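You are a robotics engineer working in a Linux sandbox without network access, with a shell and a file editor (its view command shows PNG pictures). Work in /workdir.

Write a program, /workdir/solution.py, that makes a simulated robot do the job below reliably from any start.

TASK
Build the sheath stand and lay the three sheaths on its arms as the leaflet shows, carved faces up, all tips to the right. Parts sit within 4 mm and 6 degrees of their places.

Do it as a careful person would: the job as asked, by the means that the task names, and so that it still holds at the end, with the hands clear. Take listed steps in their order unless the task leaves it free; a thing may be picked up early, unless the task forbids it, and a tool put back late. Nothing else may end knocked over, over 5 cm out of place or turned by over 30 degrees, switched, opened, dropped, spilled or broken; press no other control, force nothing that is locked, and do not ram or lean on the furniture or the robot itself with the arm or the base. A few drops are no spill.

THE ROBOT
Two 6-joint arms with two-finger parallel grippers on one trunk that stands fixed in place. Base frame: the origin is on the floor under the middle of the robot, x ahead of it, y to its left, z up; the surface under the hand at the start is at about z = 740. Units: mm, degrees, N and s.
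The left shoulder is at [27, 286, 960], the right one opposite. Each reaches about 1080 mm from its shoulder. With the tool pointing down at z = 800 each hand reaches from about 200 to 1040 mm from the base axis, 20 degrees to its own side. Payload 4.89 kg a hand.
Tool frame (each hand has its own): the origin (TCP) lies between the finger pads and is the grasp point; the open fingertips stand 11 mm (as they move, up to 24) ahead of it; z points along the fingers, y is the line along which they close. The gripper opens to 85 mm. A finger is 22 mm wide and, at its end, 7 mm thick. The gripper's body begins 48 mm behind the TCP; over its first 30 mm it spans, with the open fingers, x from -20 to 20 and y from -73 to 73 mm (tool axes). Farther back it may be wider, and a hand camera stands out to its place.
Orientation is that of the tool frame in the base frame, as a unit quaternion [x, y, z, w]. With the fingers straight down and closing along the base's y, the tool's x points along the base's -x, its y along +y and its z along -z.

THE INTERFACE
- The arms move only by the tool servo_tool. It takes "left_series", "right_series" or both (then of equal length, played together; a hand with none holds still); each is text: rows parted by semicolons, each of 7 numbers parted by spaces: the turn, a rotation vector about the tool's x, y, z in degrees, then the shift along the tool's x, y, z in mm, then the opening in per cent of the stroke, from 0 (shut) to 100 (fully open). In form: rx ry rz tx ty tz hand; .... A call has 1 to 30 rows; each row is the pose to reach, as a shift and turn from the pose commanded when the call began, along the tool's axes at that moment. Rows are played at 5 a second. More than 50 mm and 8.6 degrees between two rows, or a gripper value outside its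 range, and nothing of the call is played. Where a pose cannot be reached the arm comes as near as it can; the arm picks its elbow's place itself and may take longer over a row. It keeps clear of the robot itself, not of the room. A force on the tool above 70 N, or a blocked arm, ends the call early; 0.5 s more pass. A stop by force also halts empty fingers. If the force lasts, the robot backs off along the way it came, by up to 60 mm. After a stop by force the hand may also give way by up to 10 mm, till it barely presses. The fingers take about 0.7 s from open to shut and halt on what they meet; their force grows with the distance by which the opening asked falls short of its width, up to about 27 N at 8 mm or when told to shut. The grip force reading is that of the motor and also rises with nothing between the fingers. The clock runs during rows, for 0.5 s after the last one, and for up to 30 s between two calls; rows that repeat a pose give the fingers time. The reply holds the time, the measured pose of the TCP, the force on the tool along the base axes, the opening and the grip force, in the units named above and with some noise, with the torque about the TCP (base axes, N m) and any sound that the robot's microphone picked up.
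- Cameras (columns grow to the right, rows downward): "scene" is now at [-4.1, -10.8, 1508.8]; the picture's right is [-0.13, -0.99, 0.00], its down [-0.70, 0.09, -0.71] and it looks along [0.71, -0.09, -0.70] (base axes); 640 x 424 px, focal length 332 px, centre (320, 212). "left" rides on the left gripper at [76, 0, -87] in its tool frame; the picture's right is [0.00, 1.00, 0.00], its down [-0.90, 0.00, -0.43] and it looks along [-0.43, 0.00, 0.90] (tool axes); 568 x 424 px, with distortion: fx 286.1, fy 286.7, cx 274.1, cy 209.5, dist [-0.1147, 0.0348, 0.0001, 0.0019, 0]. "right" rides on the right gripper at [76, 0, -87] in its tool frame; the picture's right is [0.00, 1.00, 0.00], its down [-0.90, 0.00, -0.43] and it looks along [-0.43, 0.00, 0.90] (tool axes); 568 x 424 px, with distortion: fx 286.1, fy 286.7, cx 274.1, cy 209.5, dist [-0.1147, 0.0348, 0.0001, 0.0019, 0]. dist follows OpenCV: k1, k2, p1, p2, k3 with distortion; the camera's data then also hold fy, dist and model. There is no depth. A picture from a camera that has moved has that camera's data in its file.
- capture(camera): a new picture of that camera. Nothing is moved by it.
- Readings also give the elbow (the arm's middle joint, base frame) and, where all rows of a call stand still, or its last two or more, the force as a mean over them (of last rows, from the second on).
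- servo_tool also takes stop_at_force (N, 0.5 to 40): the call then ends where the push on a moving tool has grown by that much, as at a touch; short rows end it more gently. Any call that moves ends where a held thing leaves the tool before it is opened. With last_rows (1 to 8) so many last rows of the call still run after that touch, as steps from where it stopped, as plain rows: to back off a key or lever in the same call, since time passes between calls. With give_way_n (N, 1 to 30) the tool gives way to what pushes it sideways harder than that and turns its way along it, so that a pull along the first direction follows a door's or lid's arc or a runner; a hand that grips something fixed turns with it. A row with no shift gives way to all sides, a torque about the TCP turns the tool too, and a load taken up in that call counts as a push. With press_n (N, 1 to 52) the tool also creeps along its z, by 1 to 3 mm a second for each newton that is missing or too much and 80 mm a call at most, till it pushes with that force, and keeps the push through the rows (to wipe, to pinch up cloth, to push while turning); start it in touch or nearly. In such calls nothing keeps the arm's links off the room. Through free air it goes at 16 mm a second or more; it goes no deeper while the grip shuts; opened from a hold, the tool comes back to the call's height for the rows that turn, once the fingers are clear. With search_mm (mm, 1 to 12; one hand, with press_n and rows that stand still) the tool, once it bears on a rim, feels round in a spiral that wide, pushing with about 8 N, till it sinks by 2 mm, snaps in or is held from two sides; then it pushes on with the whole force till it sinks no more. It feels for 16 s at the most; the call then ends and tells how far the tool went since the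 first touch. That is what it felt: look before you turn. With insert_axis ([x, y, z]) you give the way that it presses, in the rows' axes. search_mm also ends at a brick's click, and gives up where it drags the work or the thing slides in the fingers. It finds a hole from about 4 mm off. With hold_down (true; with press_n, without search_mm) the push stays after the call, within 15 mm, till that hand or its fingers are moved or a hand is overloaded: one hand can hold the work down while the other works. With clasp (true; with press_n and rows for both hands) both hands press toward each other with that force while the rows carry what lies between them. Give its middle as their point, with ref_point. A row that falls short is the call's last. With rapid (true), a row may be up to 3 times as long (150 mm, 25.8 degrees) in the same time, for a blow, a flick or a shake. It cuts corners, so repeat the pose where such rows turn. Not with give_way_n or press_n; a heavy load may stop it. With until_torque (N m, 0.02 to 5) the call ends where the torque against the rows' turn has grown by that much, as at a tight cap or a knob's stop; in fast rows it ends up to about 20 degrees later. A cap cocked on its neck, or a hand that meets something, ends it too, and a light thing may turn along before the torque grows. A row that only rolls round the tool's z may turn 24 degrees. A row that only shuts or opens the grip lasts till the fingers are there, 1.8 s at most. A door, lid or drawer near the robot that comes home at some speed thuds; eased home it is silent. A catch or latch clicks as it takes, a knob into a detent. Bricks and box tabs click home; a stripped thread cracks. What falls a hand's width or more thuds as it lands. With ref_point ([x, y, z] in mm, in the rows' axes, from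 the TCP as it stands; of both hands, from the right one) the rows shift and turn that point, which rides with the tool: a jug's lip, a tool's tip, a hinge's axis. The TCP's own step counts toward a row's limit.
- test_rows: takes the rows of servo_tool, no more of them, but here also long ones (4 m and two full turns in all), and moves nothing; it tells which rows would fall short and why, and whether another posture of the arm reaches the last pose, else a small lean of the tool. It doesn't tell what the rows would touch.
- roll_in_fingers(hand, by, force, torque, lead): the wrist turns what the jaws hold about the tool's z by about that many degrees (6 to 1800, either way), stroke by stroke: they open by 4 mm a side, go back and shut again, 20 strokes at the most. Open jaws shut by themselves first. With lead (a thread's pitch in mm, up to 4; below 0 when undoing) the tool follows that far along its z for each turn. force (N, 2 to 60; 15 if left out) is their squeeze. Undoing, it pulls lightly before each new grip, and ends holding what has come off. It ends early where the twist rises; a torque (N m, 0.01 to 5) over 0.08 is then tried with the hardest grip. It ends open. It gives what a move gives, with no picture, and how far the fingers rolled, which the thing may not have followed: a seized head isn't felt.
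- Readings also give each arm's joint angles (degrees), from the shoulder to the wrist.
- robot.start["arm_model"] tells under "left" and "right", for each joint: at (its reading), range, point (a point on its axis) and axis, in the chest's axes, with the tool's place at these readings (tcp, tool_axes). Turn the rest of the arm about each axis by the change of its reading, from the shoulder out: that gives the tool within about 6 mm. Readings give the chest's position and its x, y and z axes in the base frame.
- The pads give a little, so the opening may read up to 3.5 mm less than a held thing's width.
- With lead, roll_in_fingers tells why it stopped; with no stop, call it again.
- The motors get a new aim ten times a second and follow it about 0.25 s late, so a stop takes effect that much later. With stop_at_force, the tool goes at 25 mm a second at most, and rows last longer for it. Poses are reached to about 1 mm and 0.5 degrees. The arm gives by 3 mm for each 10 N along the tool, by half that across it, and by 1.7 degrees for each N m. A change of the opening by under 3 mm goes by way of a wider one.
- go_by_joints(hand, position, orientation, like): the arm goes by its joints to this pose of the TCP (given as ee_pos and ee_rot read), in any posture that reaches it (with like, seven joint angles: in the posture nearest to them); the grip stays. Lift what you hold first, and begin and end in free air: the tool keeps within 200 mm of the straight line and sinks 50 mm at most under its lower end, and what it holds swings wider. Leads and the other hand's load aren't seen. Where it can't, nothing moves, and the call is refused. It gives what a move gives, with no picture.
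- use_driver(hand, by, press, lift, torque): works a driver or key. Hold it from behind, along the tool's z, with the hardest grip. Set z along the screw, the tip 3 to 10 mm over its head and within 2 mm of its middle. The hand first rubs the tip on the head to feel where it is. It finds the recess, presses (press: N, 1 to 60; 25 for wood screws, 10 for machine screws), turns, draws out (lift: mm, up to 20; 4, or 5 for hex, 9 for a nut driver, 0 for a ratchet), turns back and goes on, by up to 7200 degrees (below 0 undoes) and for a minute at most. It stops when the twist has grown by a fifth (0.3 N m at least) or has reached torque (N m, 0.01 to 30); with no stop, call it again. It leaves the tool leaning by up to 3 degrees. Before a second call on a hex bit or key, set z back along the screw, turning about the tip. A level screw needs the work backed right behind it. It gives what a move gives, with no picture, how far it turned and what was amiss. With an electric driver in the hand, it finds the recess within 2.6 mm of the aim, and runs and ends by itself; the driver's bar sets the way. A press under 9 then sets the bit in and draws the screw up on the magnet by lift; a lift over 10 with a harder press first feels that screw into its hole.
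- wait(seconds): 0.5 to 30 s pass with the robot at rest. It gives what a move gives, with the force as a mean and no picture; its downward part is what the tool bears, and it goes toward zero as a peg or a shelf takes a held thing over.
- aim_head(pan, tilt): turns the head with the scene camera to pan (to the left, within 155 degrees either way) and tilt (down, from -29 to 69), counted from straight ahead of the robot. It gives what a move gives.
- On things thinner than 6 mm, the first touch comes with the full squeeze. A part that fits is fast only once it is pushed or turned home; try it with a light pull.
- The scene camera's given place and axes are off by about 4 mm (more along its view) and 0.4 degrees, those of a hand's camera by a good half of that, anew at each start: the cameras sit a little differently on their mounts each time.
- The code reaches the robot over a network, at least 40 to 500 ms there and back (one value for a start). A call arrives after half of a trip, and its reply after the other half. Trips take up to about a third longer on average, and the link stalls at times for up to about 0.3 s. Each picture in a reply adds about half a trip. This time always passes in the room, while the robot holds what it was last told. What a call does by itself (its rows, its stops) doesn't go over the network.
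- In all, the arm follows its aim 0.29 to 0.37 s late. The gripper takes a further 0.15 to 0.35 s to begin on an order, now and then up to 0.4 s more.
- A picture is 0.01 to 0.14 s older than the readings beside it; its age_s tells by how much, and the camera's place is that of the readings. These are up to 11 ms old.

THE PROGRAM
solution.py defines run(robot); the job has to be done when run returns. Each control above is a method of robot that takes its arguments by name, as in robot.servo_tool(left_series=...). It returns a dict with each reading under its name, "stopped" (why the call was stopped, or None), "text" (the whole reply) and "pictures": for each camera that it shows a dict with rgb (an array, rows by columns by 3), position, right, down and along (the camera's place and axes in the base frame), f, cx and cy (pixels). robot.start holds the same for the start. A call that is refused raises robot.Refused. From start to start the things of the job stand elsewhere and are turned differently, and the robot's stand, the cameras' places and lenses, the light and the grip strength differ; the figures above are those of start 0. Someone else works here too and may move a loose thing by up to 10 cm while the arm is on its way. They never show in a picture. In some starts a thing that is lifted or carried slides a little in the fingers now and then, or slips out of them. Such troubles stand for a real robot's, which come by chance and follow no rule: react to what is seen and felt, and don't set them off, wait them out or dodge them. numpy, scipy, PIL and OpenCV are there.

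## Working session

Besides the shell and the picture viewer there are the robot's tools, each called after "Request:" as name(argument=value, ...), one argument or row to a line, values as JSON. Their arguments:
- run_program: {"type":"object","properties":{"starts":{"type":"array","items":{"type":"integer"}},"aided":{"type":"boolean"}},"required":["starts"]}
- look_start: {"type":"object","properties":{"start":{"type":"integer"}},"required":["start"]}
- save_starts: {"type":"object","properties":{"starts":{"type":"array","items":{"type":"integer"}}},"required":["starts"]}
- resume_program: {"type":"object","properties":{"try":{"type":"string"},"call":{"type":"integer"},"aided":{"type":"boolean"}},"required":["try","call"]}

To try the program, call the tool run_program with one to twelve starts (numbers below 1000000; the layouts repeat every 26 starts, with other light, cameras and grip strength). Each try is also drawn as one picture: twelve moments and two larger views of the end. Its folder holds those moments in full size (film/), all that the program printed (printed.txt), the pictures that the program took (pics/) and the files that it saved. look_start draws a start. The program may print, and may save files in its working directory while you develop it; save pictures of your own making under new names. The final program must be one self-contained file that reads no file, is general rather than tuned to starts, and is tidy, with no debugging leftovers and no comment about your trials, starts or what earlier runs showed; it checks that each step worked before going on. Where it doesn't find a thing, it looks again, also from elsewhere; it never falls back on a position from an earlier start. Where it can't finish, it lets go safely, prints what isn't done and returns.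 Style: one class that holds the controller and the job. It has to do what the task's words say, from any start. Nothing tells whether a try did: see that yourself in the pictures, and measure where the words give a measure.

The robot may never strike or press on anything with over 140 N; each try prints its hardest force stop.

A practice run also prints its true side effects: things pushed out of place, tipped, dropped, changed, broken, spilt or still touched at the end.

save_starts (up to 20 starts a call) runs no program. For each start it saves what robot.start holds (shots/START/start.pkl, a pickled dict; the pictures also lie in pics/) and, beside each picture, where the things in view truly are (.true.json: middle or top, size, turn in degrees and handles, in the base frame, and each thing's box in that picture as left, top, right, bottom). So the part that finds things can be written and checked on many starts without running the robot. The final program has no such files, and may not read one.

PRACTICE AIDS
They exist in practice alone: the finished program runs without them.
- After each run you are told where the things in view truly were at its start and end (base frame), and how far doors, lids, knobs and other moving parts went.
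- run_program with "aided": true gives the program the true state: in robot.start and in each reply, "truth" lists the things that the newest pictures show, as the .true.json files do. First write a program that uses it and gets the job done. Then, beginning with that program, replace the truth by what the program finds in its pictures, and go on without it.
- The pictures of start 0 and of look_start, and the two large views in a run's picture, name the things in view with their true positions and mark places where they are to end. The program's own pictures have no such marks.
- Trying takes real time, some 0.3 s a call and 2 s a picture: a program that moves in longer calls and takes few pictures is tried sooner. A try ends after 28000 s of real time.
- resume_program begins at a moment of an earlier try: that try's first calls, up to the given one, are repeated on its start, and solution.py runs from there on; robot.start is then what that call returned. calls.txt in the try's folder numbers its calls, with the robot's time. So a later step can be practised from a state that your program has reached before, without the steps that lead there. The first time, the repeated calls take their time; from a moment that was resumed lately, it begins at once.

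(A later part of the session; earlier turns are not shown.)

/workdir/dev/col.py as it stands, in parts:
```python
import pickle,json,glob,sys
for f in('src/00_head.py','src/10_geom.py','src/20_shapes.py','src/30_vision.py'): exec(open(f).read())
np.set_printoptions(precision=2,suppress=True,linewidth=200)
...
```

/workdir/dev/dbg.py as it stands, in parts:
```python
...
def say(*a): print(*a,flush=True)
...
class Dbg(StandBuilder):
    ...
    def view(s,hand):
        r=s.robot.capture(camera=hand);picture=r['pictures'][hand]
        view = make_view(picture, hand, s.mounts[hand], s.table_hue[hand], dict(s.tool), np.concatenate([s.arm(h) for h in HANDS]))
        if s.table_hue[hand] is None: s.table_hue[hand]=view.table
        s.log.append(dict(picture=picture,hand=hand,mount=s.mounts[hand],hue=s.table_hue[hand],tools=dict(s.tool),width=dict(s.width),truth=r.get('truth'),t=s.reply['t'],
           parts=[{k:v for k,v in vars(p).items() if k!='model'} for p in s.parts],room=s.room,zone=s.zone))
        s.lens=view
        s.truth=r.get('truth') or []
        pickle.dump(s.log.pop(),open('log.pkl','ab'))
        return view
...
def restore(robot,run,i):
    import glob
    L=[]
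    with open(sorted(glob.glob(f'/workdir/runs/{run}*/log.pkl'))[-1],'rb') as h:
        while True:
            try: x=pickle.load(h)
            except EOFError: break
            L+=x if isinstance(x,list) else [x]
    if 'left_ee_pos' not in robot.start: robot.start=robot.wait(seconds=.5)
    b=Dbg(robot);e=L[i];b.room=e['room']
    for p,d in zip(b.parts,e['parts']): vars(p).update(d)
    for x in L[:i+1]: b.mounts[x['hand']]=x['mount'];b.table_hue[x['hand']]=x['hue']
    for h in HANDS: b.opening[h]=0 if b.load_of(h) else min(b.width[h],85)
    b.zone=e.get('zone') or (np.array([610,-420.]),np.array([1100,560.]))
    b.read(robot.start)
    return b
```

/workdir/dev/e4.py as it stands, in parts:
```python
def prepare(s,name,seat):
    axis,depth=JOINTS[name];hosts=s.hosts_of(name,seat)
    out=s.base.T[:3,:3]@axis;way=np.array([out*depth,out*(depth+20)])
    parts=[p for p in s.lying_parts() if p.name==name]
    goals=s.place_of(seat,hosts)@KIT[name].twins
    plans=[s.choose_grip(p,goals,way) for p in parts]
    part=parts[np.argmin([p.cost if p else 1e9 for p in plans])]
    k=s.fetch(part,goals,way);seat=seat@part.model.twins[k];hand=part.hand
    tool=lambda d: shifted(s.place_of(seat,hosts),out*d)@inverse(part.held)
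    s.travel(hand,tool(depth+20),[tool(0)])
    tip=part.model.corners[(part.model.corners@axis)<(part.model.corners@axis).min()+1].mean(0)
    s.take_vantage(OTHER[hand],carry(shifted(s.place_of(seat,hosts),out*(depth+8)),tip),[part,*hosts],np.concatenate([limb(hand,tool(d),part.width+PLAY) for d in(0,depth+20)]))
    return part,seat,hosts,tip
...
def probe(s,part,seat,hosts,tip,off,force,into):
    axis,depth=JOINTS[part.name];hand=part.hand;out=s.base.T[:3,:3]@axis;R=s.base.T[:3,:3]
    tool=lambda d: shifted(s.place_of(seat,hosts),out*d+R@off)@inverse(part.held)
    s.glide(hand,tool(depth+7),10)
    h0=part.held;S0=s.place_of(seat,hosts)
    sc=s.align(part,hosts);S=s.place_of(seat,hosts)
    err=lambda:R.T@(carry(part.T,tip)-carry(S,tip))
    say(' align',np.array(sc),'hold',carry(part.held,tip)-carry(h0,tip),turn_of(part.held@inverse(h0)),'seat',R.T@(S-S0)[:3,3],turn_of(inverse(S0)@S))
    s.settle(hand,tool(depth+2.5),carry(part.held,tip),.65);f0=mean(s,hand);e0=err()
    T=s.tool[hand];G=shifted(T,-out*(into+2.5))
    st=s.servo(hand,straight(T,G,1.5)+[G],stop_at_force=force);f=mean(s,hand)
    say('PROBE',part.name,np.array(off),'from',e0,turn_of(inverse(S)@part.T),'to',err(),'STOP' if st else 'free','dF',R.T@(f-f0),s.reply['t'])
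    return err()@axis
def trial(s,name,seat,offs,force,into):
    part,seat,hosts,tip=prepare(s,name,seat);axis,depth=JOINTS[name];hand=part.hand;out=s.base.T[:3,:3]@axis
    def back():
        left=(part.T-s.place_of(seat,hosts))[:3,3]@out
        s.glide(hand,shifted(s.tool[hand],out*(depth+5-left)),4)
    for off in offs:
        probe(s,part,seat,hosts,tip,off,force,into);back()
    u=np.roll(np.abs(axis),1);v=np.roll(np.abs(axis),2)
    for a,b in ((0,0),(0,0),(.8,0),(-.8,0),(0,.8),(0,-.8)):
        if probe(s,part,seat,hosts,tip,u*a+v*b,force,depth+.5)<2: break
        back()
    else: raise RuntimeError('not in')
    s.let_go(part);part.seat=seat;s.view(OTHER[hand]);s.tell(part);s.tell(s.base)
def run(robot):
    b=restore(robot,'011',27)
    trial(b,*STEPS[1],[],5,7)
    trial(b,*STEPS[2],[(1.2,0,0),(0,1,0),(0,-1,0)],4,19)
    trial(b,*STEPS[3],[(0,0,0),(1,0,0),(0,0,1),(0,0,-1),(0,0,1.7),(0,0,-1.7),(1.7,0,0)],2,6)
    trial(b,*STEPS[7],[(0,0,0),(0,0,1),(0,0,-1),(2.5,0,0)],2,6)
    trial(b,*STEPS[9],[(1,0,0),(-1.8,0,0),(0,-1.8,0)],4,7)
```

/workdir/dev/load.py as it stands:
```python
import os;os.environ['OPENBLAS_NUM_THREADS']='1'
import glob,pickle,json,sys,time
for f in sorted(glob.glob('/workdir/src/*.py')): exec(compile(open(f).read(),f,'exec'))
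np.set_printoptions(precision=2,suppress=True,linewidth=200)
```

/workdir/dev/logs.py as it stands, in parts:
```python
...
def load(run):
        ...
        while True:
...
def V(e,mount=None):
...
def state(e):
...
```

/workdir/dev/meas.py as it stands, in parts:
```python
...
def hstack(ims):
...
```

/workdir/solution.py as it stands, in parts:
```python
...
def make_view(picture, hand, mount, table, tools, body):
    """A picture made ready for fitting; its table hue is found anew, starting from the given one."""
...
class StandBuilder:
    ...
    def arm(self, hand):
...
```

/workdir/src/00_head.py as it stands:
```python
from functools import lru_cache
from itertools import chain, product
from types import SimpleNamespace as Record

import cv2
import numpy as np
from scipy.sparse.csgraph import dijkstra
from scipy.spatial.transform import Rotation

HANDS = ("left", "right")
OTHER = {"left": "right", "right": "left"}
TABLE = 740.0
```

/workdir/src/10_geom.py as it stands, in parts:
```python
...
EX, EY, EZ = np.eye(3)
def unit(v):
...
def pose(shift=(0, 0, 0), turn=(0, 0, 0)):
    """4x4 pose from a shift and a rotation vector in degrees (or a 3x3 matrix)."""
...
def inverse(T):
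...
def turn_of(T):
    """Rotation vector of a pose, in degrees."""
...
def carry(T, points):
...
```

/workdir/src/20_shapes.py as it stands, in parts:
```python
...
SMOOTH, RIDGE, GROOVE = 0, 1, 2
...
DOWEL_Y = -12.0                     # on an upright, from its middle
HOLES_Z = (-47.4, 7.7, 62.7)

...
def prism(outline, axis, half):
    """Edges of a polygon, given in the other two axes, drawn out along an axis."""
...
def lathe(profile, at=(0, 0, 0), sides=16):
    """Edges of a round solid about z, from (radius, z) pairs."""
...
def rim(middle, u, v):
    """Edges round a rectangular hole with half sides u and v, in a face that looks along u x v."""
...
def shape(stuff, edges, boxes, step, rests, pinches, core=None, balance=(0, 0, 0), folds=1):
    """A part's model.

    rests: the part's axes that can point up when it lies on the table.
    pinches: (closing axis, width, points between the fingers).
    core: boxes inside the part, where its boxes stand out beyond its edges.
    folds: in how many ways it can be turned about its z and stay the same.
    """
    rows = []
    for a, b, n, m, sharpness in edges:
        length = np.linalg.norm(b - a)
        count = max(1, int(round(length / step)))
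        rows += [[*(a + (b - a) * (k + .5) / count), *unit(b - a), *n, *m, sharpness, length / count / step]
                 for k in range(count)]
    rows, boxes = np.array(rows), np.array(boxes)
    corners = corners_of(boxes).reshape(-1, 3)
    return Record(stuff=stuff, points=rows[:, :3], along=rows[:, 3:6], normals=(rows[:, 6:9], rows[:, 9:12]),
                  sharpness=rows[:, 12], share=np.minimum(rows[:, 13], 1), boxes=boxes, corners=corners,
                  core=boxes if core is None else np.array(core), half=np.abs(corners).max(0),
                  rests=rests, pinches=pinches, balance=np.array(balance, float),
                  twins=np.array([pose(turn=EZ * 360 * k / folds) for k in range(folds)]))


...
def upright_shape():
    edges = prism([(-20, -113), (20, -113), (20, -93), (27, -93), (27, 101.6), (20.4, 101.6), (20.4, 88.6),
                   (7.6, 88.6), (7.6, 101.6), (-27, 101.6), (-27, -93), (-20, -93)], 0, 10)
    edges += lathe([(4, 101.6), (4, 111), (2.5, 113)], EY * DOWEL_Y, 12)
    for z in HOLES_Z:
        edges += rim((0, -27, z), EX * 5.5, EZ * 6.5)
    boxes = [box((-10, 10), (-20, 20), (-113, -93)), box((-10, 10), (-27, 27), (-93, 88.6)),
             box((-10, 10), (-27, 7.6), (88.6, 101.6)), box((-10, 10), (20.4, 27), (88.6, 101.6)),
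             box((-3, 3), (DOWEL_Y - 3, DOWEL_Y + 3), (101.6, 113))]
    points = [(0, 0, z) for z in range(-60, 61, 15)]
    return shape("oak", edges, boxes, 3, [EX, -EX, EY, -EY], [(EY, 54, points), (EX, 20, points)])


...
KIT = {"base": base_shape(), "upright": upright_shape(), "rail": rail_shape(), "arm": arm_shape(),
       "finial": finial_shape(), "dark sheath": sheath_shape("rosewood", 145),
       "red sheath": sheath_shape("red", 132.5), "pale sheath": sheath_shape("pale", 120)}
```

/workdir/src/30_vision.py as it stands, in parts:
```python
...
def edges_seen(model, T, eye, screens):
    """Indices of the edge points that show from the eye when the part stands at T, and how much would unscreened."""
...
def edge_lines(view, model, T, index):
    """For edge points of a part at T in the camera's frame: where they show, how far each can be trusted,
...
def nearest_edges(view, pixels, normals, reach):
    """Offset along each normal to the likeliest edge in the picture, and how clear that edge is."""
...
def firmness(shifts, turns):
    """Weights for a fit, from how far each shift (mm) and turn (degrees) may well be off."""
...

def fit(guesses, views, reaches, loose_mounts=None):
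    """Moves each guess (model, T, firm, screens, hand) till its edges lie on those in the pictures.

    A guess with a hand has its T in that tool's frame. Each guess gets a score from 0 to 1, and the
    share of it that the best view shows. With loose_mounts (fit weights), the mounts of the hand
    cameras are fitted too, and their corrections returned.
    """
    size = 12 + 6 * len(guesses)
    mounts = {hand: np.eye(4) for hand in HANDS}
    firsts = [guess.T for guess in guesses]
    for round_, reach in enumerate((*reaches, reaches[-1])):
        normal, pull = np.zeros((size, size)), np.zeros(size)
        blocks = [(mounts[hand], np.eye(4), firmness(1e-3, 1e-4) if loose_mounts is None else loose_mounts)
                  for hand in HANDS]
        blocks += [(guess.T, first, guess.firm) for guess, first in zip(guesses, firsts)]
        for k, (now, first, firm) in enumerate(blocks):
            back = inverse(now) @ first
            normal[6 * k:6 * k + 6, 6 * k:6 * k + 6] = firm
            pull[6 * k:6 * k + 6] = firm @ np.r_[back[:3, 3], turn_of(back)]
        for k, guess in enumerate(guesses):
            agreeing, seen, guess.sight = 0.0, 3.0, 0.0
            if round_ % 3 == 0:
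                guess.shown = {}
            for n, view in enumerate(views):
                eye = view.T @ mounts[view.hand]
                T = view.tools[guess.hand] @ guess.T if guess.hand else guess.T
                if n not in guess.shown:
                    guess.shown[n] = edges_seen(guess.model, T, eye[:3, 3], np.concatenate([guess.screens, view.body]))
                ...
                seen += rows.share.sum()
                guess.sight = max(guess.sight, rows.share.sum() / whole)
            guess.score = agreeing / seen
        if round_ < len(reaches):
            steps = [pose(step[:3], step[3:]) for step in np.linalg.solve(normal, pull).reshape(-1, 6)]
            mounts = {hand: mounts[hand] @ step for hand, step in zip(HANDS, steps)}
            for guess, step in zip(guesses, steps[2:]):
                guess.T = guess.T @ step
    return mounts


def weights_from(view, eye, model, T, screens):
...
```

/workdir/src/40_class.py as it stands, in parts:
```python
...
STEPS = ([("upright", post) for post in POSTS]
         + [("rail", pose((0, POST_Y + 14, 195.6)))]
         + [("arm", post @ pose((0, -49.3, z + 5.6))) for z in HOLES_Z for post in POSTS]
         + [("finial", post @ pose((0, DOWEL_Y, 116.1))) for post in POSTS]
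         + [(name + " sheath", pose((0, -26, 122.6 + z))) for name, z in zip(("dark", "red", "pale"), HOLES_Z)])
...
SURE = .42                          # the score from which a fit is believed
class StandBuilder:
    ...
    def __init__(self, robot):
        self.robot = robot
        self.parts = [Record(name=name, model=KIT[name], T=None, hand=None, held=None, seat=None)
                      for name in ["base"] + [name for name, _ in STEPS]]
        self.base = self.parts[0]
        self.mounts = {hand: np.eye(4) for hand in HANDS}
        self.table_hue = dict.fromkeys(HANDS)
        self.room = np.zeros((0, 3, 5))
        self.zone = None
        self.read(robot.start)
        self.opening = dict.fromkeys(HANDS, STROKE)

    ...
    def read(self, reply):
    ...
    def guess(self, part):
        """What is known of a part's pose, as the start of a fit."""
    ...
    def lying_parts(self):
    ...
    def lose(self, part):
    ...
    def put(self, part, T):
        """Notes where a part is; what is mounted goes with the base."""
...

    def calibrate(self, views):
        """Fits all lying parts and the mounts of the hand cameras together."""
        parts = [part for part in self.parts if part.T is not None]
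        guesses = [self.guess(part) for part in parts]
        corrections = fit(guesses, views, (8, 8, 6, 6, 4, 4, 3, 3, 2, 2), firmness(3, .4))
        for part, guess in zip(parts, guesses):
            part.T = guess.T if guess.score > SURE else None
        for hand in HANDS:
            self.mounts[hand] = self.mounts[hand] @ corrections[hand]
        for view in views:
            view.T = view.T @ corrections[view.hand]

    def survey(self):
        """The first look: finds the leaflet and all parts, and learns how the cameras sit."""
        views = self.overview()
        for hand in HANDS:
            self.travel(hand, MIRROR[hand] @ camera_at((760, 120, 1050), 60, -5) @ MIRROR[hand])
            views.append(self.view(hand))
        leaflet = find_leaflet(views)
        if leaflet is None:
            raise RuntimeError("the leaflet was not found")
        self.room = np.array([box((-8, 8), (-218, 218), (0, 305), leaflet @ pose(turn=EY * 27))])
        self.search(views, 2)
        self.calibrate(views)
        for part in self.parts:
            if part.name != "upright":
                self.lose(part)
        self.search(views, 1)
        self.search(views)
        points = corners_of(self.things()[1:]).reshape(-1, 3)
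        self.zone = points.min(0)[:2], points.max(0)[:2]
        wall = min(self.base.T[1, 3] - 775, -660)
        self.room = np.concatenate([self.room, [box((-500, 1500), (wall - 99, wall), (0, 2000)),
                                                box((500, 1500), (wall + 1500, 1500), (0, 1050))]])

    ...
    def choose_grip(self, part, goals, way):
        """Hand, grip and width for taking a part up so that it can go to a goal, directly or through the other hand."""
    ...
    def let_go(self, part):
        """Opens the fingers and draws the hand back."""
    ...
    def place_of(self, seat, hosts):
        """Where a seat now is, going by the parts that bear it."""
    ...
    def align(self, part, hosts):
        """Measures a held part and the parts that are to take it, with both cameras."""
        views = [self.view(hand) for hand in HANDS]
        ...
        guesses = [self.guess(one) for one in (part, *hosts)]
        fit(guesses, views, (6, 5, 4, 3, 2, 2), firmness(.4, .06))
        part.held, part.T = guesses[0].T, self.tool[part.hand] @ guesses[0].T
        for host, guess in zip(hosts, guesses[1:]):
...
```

View /workdir/v/a.png

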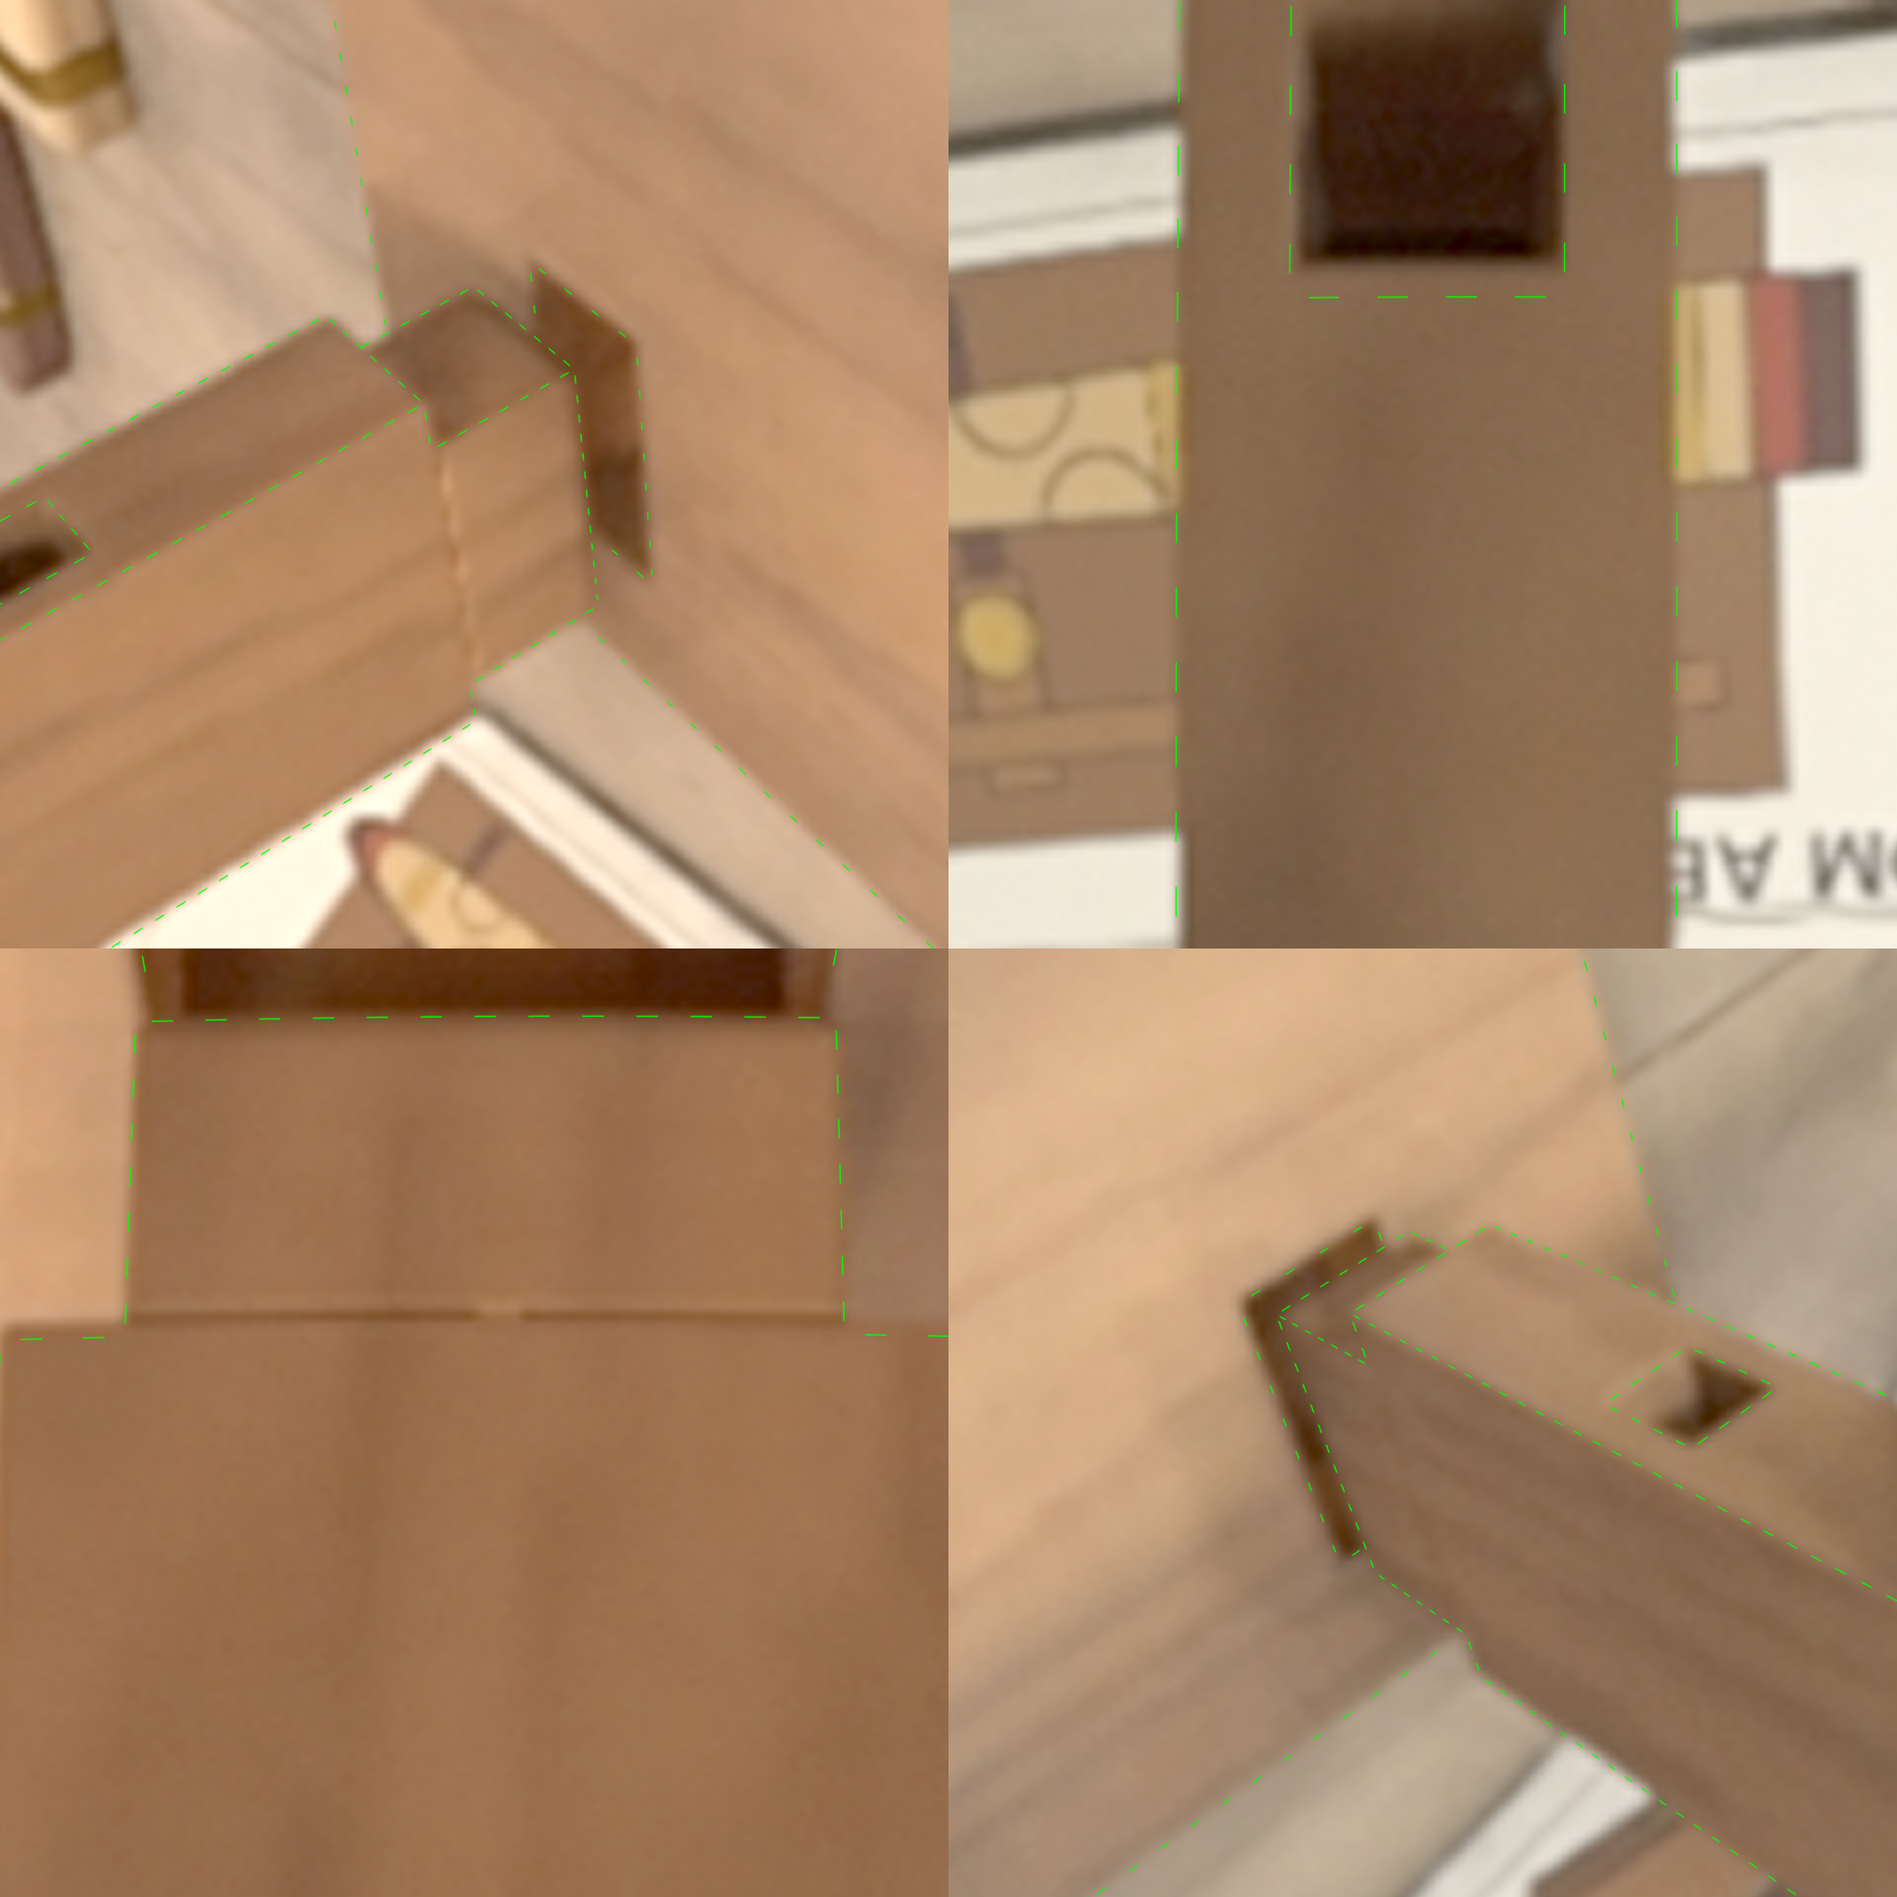

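```bash
cd /workdir
cat > dev/dims.py <<'EOF'
exec(open('/workdir/dev/logs.py').read())
D=dict(r=.5,ut=10,uw=27,tw=20,tz=-112.5,top=101.6,s0=7.6,s1=20.4,sf=88.6,dy=-12,dr=4,dz=111,dt=113,h0=-47.4,h1=7.7,h2=62.7,hx=5.5,hz=6.5,
 mx=75,my=28,mw=10.4,ml=20.4,rl=110,rh=13,rt=6,n0=64.3,n1=85.7,nz=0,
 ae=42.7,at=.3,ab=-11.5,aw=5,a1=-32.3,a2=-37.2,a3=11.2,a4=-42.7,a5=-5,a6=-36.3)
COUNT={}
def pts(name,edges,step,r):
    if name not in COUNT: COUNT[name]=[max(1,int(round(np.linalg.norm(e[1]-e[0])/step))) for e in edges]
    rows=[]
    for (a,b,n,m,sh),c in zip(edges,COUNT[name]):
        off=-(n+m)*r*.29*(sh==RIDGE and abs(n@m)<.5)
        rows+=[[*(a+(b-a)*(k+.5)/c+off),*unit(b-a),*n,*m,sh,np.linalg.norm(b-a)/c/step] for k in range(c)]
    rows=np.array(rows)
    return Record(**{**vars(KIT[name]),**dict(points=rows[:,:3],along=rows[:,3:6],normals=(rows[:,6:9],rows[:,9:12]),sharpness=rows[:,12],share=np.minimum(rows[:,13],1))})
def kit(D):
    d=Record(**D);K=dict(KIT)
    e=prism([(-d.tw,d.tz),(d.tw,d.tz),(d.tw,-93),(d.uw,-93),(d.uw,d.top),(d.s1,d.top),(d.s1,d.sf),(d.s0,d.sf),(d.s0,d.top),(-d.uw,d.top),(-d.uw,-93),(-d.tw,-93)],0,d.ut)
    e+=lathe([(d.dr,d.top),(d.dr,d.dz),(2.5,d.dt)],EY*d.dy,12)
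    for z in (d.h0,d.h1,d.h2): e+=rim((0,-d.uw,z),EX*d.hx,EZ*d.hz)
    K['upright']=pts('upright',e,3,d.r)
    e=prism([(-125,-70),(125,-70),(125,70),(-125,70)],2,14)
    for x in(-d.mx,d.mx): e+=rim((x,d.my,14),EX*d.mw,EY*d.ml)
    K['base']=pts('base',e,5,d.r)
    side=[(d.rl,d.rh),(d.rl,-d.rh),(d.n1,-d.rh),(d.n1,d.nz),(d.n0,d.nz),(d.n0,-d.rh)]
    K['rail']=pts('rail',prism(side+[(-x,z) for x,z in side[::-1]],1,d.rt),3,d.r)
    K['arm']=pts('arm',prism([(d.ae,d.ab),(d.ae,d.at),(d.a1,d.at),(d.a2,d.a3),(d.a4,d.a3),(d.a4,d.a5),(d.a6,d.ab)],0,d.aw),2,d.r)
    return K
def groups_of(run,first=0):
    L=load(run)[first:];out=[];i=0
    while i<len(L):
        n=2 if i+1<len(L) and L[i+1]['t']==L[i]['t'] else 1
        E=L[i:i+n];i+=n;b=state(E[-1]);b.put(b.base,b.base.T)
        vs=[V(e,np.eye(4)) for e in E]
        for v,e in zip(vs,E): v.m0=e['mount']
        G=[]
        for p in b.parts:
            if p.T is None or 'sheath' in p.name or p.name=='finial': continue
            g=b.guess(p);g.name=p.name;g.T=p.T.copy();g.hand=None;g.first=g.T
            if p.hand: g.firm=firmness(3,3)
            if p.seat is not None and p.name=='upright': g.firm=firmness((2,2,.02),(.1,.1,2))
            if min(np.linalg.norm(v.T[:3,3]-p.T[:3,3]) for v in vs)<330: G.append(g)
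        out.append((vs,G))
    return out
def adjust(groups,fixed=()):
    free=[k for k in D if k not in fixed];D0=dict(D)
    M={v.hand:v.m0 for vs,G in groups for v in vs}
    for vs,G in groups:
        for v in vs: v.C=np.eye(4)
    for it,reach in enumerate((7,6,5,4,4,4,3,3,3,2.5,2.5,2.5)):
        K=kit(D)
        if it==0: KD=[{n:(K2[n].points-K[n].points)/1e-3 for n in('upright','base','rail','arm')} for k in free for K2 in [kit(dict(D,**{k:D[k]+1e-3}))]]
        ng=12+len(free);H=np.diag(np.r_[[.1]*3,[1]*3,[.1]*3,[1]*3,np.ones(len(free))*(1 if it>2 else 1e7)]);gr=np.r_[np.zeros(12),[D0[k]-D[k] for k in free]];back=[];tot=[]
        for vs,G in groups:
            nl=6*len(G)+6*len(vs);n=ng+nl;A=np.zeros((n,n));c=np.zeros(n)
            for j,(now,first,firm) in enumerate([(g.T,g.first,g.firm) for g in G]+[(v.C,np.eye(4),firmness(.1,.02)) for v in vs]):
                s=ng+6*j;bk=inverse(now)@first;A[s:s+6,s:s+6]+=firm;c[s:s+6]+=firm@np.r_[bk[:3,3],turn_of(bk)]
            for iv,v in enumerate(vs):
                eye=v.T@M[v.hand]@v.C
                for j,g in enumerate(G):
                    mod=K[g.name];idx=edges_seen(mod,g.T,eye[:3,3],np.concatenate([g.screens,v.body]))[0]
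                    if len(idx)<5: continue
                    r=edge_lines(v,mod,inverse(eye)@g.T,idx);off,cl=nearest_edges(v,r.pixels,r.normals,reach)
                    w=cl*r.share/r.blur**2/(1+(off*3.5/reach/r.blur)**2)**2
                    J=np.zeros((len(idx),n));o=6*HANDS.index(v.hand);J[:,o:o+6]=r.by_camera;J[:,ng+6*j:ng+6*j+6]=r.by_part
                    J[:,ng+6*len(G)+6*iv:ng+6*len(G)+6*iv+6]=r.by_camera
                    for k,kd in enumerate(KD): J[:,12+k]=(r.by_part[:,:3]*kd[g.name][idx]).sum(1)
                    A+=J.T@(J*w[:,None]);c+=J.T@(w*off);tot.append(off[(r.share>0)&(cl>.5)])
            Ai=np.linalg.inv(A[ng:,ng:]);H+=A[:ng,:ng]-A[:ng,ng:]@Ai@A[ng:,:ng];gr+=c[:ng]-A[:ng,ng:]@Ai@c[ng:];back.append((Ai,A[ng:,:ng],c[ng:]))
        x=np.linalg.solve(H,gr)
        for o,h in enumerate(HANDS): M[h]=M[h]@pose(x[6*o:6*o+3],x[6*o+3:6*o+6])
        for k,name in enumerate(free): D[name]+=x[12+k]
        for (vs,G),(Ai,B,c) in zip(groups,back):
            y=(Ai@(c-B@x)).reshape(-1,6)
            for g,st in zip(G,y): g.T=g.T@pose(st[:3],st[3:])
            for v,st in zip(vs,y[len(G):]): v.C=v.C@pose(st[:3],st[3:])
        print(it,np.median(np.abs(np.concatenate(tot))).round(3),end='; ',flush=True)
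    sd=np.sqrt(np.diag(np.linalg.inv(H)))[12:]
    print();print(' '.join(f'{k}={D[k]:.2f}({s:.2f})' for k,s in zip(free,sd)))
    for h in HANDS:
        m0=[v.m0 for vs,G in groups for v in vs if v.hand==h][-1];print(h,M[h][:3,3],turn_of(M[h]),'was',m0[:3,3],turn_of(m0))
    return M
EOF
cat > dev/t.py <<'EOF'
exec(open('/workdir/dev/dims.py').read())
g=groups_of('011',8)+groups_of('012')
print(len(g))
M=adjust(g)
EOF
time python3 dev/t.py
```

```text
27
0 0.623; 1 0.267; 2 0.237; 3 0.222; 4 0.187; 5 0.184; 6 0.181; 7 0.176; 8 0.174; 9 0.17; 10 0.165; 11 0.165; 
r=0.95(0.09) ut=10.13(0.03) uw=27.09(0.04) tw=20.13(0.06) tz=-111.93(0.13) top=101.50(0.10) s0=8.16(0.13) s1=20.49(0.14) sf=88.51(0.14) dy=-12.11(0.12) dr=3.99(0.07) dz=110.50(0.53) dt=112.84(0.71) h0=-46.98(0.21) h1=8.28(0.19) h2=63.08(0.12) hx=5.24(0.05) hz=6.84(0.06) mx=74.71(0.15) my=27.83(0.16) mw=10.52(0.15) ml=20.72(0.16) rl=109.79(0.13) rh=13.02(0.04) rt=5.98(0.05) n0=64.25(0.15) n1=85.51(0.13) nz=0.20(0.09) ae=42.29(0.50) at=-0.30(0.18) ab=-12.15(0.19) aw=5.22(0.03) a1=-32.08(0.50) a2=-36.72(0.50) a3=10.38(0.25) a4=-42.64(0.46) a5=-4.65(0.39) a6=-36.63(0.54)
left [-0.81  1.64  1.56] [ 0.17 -0.19 -0.21] was [-1.89  1.53  0.38] [ 0.    0.   -0.21]
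right [ 0.22 -0.33  1.03] [0.27 0.03 0.03] was [ 0.07 -0.94  0.46] [ 0.12 -0.01 -0.02]
real	1m2.344s
user	1m0.485s
sys	0m1.406s
```

```bash
cd /workdir && python3 - <<'EOF'
def sub(p,*pairs):
    s=open(p).read()
    for a,b in pairs:
        assert s.count(a)==1,(a,s.count(a))
        s=s.replace(a,b)
    open(p,'w').write(s)
open('dev/ed.py','w').write('''def sub(p,*pairs):
    p='/workdir/'+p;s=open(p).read()
    for a,b in pairs:
        assert s.count(a)==1,(a,s.count(a))
        s=s.replace(a,b)
    open(p,'w').write(s)
''')
sub('src/20_shapes.py',
('HOLES_Z = (-47.4, 7.7, 62.7)','HOLES_Z = (-47.0, 8.0, 63.0)\nROUNDING = .28                      # how far a square edge is eased off on each face'),
('''        rows += [[*(a + (b - a) * (k + .5) / count), *unit(b - a), *n, *m, sharpness, length / count / step]
''','''        start = a - (n + m) * ROUNDING * (sharpness == RIDGE and abs(n @ m) < .5)
        rows += [[*(start + (b - a) * (k + .5) / count), *unit(b - a), *n, *m, sharpness, length / count / step]
'''),
('''    edges = prism([(-20, -113), (20, -113), (20, -93), (27, -93), (27, 101.6), (20.4, 101.6), (20.4, 88.6),
                   (7.6, 88.6), (7.6, 101.6), (-27, 101.6), (-27, -93), (-20, -93)], 0, 10)
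''','''    edges = prism([(-20, -112), (20, -112), (20, -93), (27, -93), (27, 101.6), (20.4, 101.6), (20.4, 88.6),
                   (7.8, 88.6), (7.8, 101.6), (-27, 101.6), (-27, -93), (-20, -93)], 0, 10)
'''),
('EX * 5.5, EZ * 6.5','EX * 5.3, EZ * 6.5'))
sub('src/30_vision.py',
('def fit(guesses, views, reaches, loose_mounts=None):','def fit(guesses, views, reaches, mount_weights=np.eye(12) * 1e7):'),
('''    share of it that the best view shows. With loose_mounts (fit weights), the mounts of the hand
    cameras are fitted too, and their corrections returned.
''','''    share of it that the best view shows. The mounts of the hand cameras are fitted too, as far as
    their weights allow; their corrections and new weights are returned.
'''),
('''        blocks = [(mounts[hand], np.eye(4), firmness(1e-3, 1e-4) if loose_mounts is None else loose_mounts)
                  for hand in HANDS]
        blocks += [(guess.T, first, guess.firm) for guess, first in zip(guesses, firsts)]
        for k, (now, first, firm) in enumerate(blocks):
            back = inverse(now) @ first
            normal[6 * k:6 * k + 6, 6 * k:6 * k + 6] = firm
            pull[6 * k:6 * k + 6] = firm @ np.r_[back[:3, 3], turn_of(back)]
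''','''        backs = inverse(np.array([*mounts.values()] + [guess.T for guess in guesses])) @ firsts
        normal = block_diag(mount_weights, *(guess.firm for guess in guesses))
        pull = normal @ np.hstack([backs[:, :3, 3], turn_of(backs)]).ravel()
'''),
('''    size = 12 + 6 * len(guesses)
''',''),
('''        normal, pull = np.zeros((size, size)), np.zeros(size)
''',''),
('firsts = [guess.T for guess in guesses]','firsts = np.array([*mounts.values()] + [guess.T for guess in guesses])'),
('''    return mounts

''','''    return mounts, inverse(inverse(normal)[:12, :12])

'''))
sub('src/00_head.py',('from scipy.sparse','from scipy.linalg import block_diag\nfrom scipy.sparse'))
sub('src/40_class.py',
('''        self.table_hue = dict''','''        self.mount_weights = block_diag(*[firmness(3, .4)] * 2)
        self.table_hue = dict'''),
('''    def calibrate(self, views):
        """Fits all lying parts and the mounts of the hand cameras together."""
        parts = [part for part in self.parts if part.T is not None]
        guesses = [self.guess(part) for part in parts]
        corrections = fit(guesses, views, (8, 8, 6, 6, 4, 4, 3, 3, 2, 2), firmness(3, .4))
        for part, guess in zip(parts, guesses):
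            part.T = guess.T if guess.score > SURE else None
        for hand in HANDS:
            self.mounts[hand] = self.mounts[hand] @ corrections[hand]
        for view in views:
            view.T = view.T @ corrections[view.hand]
''','''    def calibrate(self, guesses, views, reaches):
        """Fits the guesses, and learns from them how the cameras sit on the hands."""
        corrections, weights = fit(guesses, views, reaches, self.mount_weights)
        self.mount_weights = inverse(inverse(weights) + inverse(block_diag(*[firmness(.25, .04)] * 2)))
        for hand in HANDS:
            self.mounts[hand] = self.mounts[hand] @ corrections[hand]
        for view in views:
            view.T = view.T @ corrections[view.hand]
'''),
('''        self.calibrate(views)
        for part in self.parts:
            if part.name != "upright":
                self.lose(part)
''','''        found = [part for part in self.parts if part.T is not None]
        guesses = [self.guess(part) for part in found]
        self.calibrate(guesses, views, (8, 8, 6, 6, 4, 4, 3, 3, 2, 2))
        for part, guess in zip(found, guesses):
            part.T = guess.T if guess.score > SURE and part.name == "upright" else None
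'''),
('''        fit(guesses, views, (6, 5, 4, 3, 2, 2), firmness(.4, .06))
''','''        self.calibrate(guesses, views, (6, 5, 4, 3, 2, 2))
'''))
sub('dev/dbg.py',("room=s.room,zone=s.zone)","room=s.room,zone=s.zone,mw=s.mount_weights,mounts=dict(s.mounts))"),
("    b.read(robot.start)\n","    b.mount_weights=e.get('mw',block_diag(*[firmness(.8,.1)]*2));b.mounts=e.get('mounts',b.mounts)\n    b.put(b.base,b.base.T);b.read(robot.start)\n"))
EOF
cat > dev/t.py <<'EOF'
exec(open('/workdir/dev/logs.py').read())
L1=load('011');L=load('012')
b=state(L1[7]);vs=[V(e) for e in L1[:8]]
b=state(L1[8])
found=b.parts;G=[b.guess(p) for p in found]
b.calibrate(G,vs,(8,8,6,6,4,4,3,3,2,2))
def pr(t): print(t,*[np.r_[b.mounts[h][:3,3],turn_of(b.mounts[h])] for h in HANDS],np.sqrt(np.diag(inverse(b.mount_weights)))[:6])
pr('survey')
for E in [L1[9:11],L1[25:27],L[3:5],L[9:11],L[11:13],L[13:15],L[25:27]]:
    c=state(E[1]);c.put(c.base,c.base.T);c.mounts=b.mounts;c.mount_weights=b.mount_weights
    it=iter(E);c.view=lambda h:V(next(it),c.mounts[h])
    part=[p for p in c.parts if p.hand][0]
    hosts=[c.base] if part.name=='upright' else [p for p in c.parts if p.name=='upright']
    h0=part.T
    sc=c.align(part,hosts);b.mount_weights=c.mount_weights
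    pr(part.name);print('    ',np.array(sc),(part.T-h0)[:3,3],[carry(inverse(part.T)@h.T,np.array([0,14,101.6])) for h in hosts])
EOF
time python3 dev/t.py
```

```text
survey [-1.61  1.66  1.58  0.02 -0.06 -0.24] [ 0.04 -0.73  0.6   0.14  0.01  0.  ] [0.31 0.31 0.31 0.05 0.05 0.04]
upright [-1.42  1.54  1.83  0.03 -0.06 -0.23] [ 0.12 -0.95  0.62  0.16  0.01  0.01] [0.31 0.34 0.37 0.06 0.06 0.06]
     [0.73 0.77 0.63 0.79 0.8 ] [-0.1  -0.22 -0.53] [array([ 73.33, -14.17, -32.15])]
upright [-1.37  1.5   2.02  0.04 -0.06 -0.23] [ 0.25 -1.05  0.67  0.18  0.02  0.01] [0.31 0.35 0.41 0.07 0.07 0.07]
     [0.82 0.79 0.66 0.83 0.8 ] [ 0.03  0.43 -1.  ] [array([ 75.26, -13.4 , -30.81])]
upright [-1.33  1.45  2.01  0.05 -0.04 -0.22] [ 0.27 -0.86  0.79  0.18  0.02  0.01] [0.37 0.41 0.43 0.08 0.07 0.07]
     [0.82 0.87 0.61 0.84 0.87] [-0.22  0.01 -0.08] [array([-75.85, -13.29, -32.42])]
rail [-1.35  1.47  1.98  0.05 -0.05 -0.23] [ 0.09 -0.8   0.92  0.18 -0.02  0.04] [0.42 0.41 0.45 0.08 0.08 0.08]
     [0.7  0.66 0.29 0.75 0.69 0.6 ] [ 0.26  0.51 -0.29] [array([ 75.07,  -0.65, -19.63]), array([-74.49,   1.3 , -19.94])]
rail [-1.34  1.47  1.88  0.06 -0.06 -0.24] [ 0.06 -0.76  1.02  0.18 -0.04  0.05] [0.45 0.44 0.48 0.09 0.08 0.08]
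     [0.72 0.68 0.29 0.73 0.7  0.61] [-0.28 -0.17 -0.28] [array([ 74.27,  -0.22, -20.27]), array([-75.35,  -1.73, -20.42])]
rail [-1.27  1.41  1.75  0.07 -0.07 -0.24] [ 0.03 -0.77  1.05  0.17 -0.05  0.06] [0.48 0.45 0.49 0.09 0.09 0.09]
     [0.72 0.69 0.29 0.74 0.73 0.61] [ 0.44  0.36 -0.23] [array([ 74.75,   1.29, -20.58]), array([-74.86,   0.73, -20.64])]
rail [-1.23  1.41  1.67  0.06 -0.09 -0.24] [ 0.26 -0.68  1.17  0.16 -0.03  0.04] [0.5  0.47 0.51 0.09 0.09 0.09]
     [0.72 0.69 0.29 0.77 0.73 0.61] [-0.87  0.02  0.26] [array([ 74.78,   1.92, -20.87]), array([-74.87,   1.11, -19.7 ])]
real	0m14.237s
user	0m13.362s
sys	0m0.510s
```

```bash
cd /workdir && grep -n "capture" runs/012_start2/calls.txt | tail -4; tail -3 runs/012_start2/calls.txt; python3 - <<'EOF'
exec(open('dev/ed.py').read())
sub('src/40_class.py',('firmness(.25, .04)','firmness(.15, .025)'))
sub('dev/e4.py',('''    parts=[p for p in s.lying_parts() if p.name==name]
''','''    parts=[p for p in s.parts if p.name==name and p.seat is None]
'''),
('''    plans=[s.choose_grip(p,goals,way) for p in parts]
    part=parts[np.argmin([p.cost if p else 1e9 for p in plans])]
''','''    if len(parts)>1:
        plans=[s.choose_grip(p,goals,way) for p in parts]
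        part=parts[np.argmin([p.cost if p else 1e9 for p in plans])]
    else: part=parts[0]
'''),
('''    return err()@axis
''','''    e=err()@axis
    if part.name!='upright':
        sc=s.align(part,hosts);S=s.place_of(seat,hosts);say('   after',np.array(sc),err(),turn_of(inverse(S)@part.T),'host',[np.r_[(inverse(s.base.T@h.seat)@h.T)[:3,3],turn_of(inverse(s.base.T@h.seat)@h.T)] for h in hosts])
    return e
'''),
('''    else: raise RuntimeError('not in')
    s.let_go(part);part.seat=seat;''','''    else: raise RuntimeError('not in')
    s.let_go(part);part.seat=seat;s.put(s.base,s.base.T);'''),
('''    b=restore(robot,'011',27)
    trial(b,*STEPS[1],[],5,7)
    trial(b,*STEPS[2],[(1.2,0,0),(0,1,0),(0,-1,0)],4,19)
''','''    b=restore(robot,'012',26)
    trial(b,*STEPS[2],[(0,0,0),(0,1,0),(0,-1,0)],4,19)
'''))
EOF
cat src/*.py dev/dbg.py dev/e4.py > solution.py
```

```text
232:232 454.2 s capture
233:233 454.9 s capture
243:243 471.9 s capture
244:244 472.5 s capture
247 479.9 s servo_tool
248 481.4 s wait
249 483.6 s servo_tool
```

Request:
resume_program(
  try="012_start2",
  call=244,
  aided=true,
)

```text
start 2: the program crashed; ended at 472 s after 1 calls; force stops 0; side effects: st rail is still touched; picture: runs/013_start2/film.png
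truly, at the start (base frame, mm): stand base middle [896.0, -27.0, 754.0], turned -93.0 degrees; stand upright middle [739.0, 219.0, 750.0], turned 97.0 degrees; brass finial middle [1004.0, 246.0, 755.0], turned 167.0 degrees; stand arm middle [646.0, 144.0, 751.0], turned -73.0 degrees; stand arm middle [760.0, 131.0, 751.0], turned -100.0 degrees; stand arm middle [759.0, 74.0, 751.0], turned -105.0 degrees; stand upright middle [755.0, 344.0, 750.0], turned 100.0 degrees; brass finial middle [940.0, 220.0, 755.0], turned 13.0 degrees; stand arm middle [712.0, 9.0, 751.0], turned -69.0 degrees; stand arm middle [745.0, -85.0, 751.0], turned -79.0 degrees; stand arm middle [720.0, -156.0, 751.0], turned 63.0 degrees; stand rail middle [720.0, 494.0, 753.0], turned -37.0 degrees; dark finished sheath middle [951.0, -389.0, 750.0], turned -3.0 degrees; red finished sheath middle [761.0, -226.0, 750.0], turned -176.0 degrees; pale finished sheath middle [855.0, -316.0, 750.0], turned 180.0 degrees
truly, at the end (base frame, mm): stand base middle [896.0, -26.0, 754.0], turned -93.0 degrees; stand upright middle [928.0, 47.0, 861.0], turned -93.0 degrees; brass finial middle [1004.0, 246.0, 755.0], turned 167.0 degrees; stand arm middle [646.0, 144.0, 751.0], turned -73.0 degrees; stand arm middle [760.0, 131.0, 751.0], turned -100.0 degrees; stand arm middle [759.0, 74.0, 751.0], turned -105.0 degrees; stand upright middle [919.0, -103.0, 861.0], turned -93.0 degrees; brass finial middle [940.0, 220.0, 755.0], turned 13.0 degrees; stand arm middle [712.0, 9.0, 751.0], turned -69.0 degrees; stand arm middle [745.0, -85.0, 751.0], turned -79.0 degrees; stand arm middle [720.0, -156.0, 751.0], turned 63.0 degrees; stand rail middle [937.0, -28.0, 997.0], turned 87.0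 degrees; dark finished sheath middle [951.0, -389.0, 750.0], turned -3.0 degrees; red finished sheath middle [761.0, -226.0, 750.0], turned -176.0 degrees; pale finished sheath middle [855.0, -316.0, 750.0], turned 180.0 degrees; stand leaflet middle [1133.0, -19.0, 873.0], turned -81.0 degrees
Traceback (most recent call last):
  File "solution.py", line 1404, in run
    trial(b,*STEPS[2],[(0,0,0),(0,1,0),(0,-1,0)],4,19)
    ~~~~~^^^^^^^^^^^^^^^^^^^^^^^^^^^^^^^^^^^^^^^^^^^^^
  File "solution.py", line 1390, in trial
    part,seat,hosts,tip=prepare(s,name,seat);axis,depth=JOINTS[name];hand=part.hand;out=s.base.T[:3,:3]@axis
                        ~~~~~~~^^^^^^^^^^^^^
  File "solution.py", line 1369, in prepare
    s.take_vantage(OTHER[hand],carry(shifted(s.place_of(seat,hosts),out*(depth+8)),tip),[part,*hosts],np.concatenate([limb(hand,tool(d),part.width+PLAY) for d in(0,depth+20)]))
    ~~~~~~~~~~~~~~^^^^^^^^^^^^^^^^^^^^^^^^^^^^^^^^^^^^^^^^^^^^^^^^^^^^^^^^^^^^^^^^^^^^^^^^^^^^^^^^^^^^^^^^^^^^^^^^^^^^^^^^^^^^^^^^^^^^^^^^^^^^^^^^^^^^^^^^^^^^^^^^^^^^^^^^^^^^^^
  File "solution.py", line 1104, in take_vantage
    for tool in self.vantages(hand, target, parts, busy)[:5]:
                ~~~~~~~~~~~~~^^^^^^^^^^^^^^^^^^^^^^^^^^^
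  File "solution.py", line 1096, in vantages
    known = guess.firm + weights_from(self.lens, self.tool[OTHER[hand]] @ CAMERA, part.model, part.T, screens) / 4
                                      ^^^^^^^^^
AttributeError: 'Dbg' object has no attribute 'lens'
```

```bash
cd /workdir && python3 - <<'EOF'
exec(open('dev/ed.py').read())
sub('dev/dbg.py',("    b.put(b.base,b.base.T);","    b.lens=make_view(e['picture'],e['hand'],e['mount'],e['hue'],e['tools'],b.arm('left'));b.truth=[]\n    b.put(b.base,b.base.T);"))
EOF
cat src/*.py dev/dbg.py dev/e4.py > solution.py
```

```text
(no output)
```

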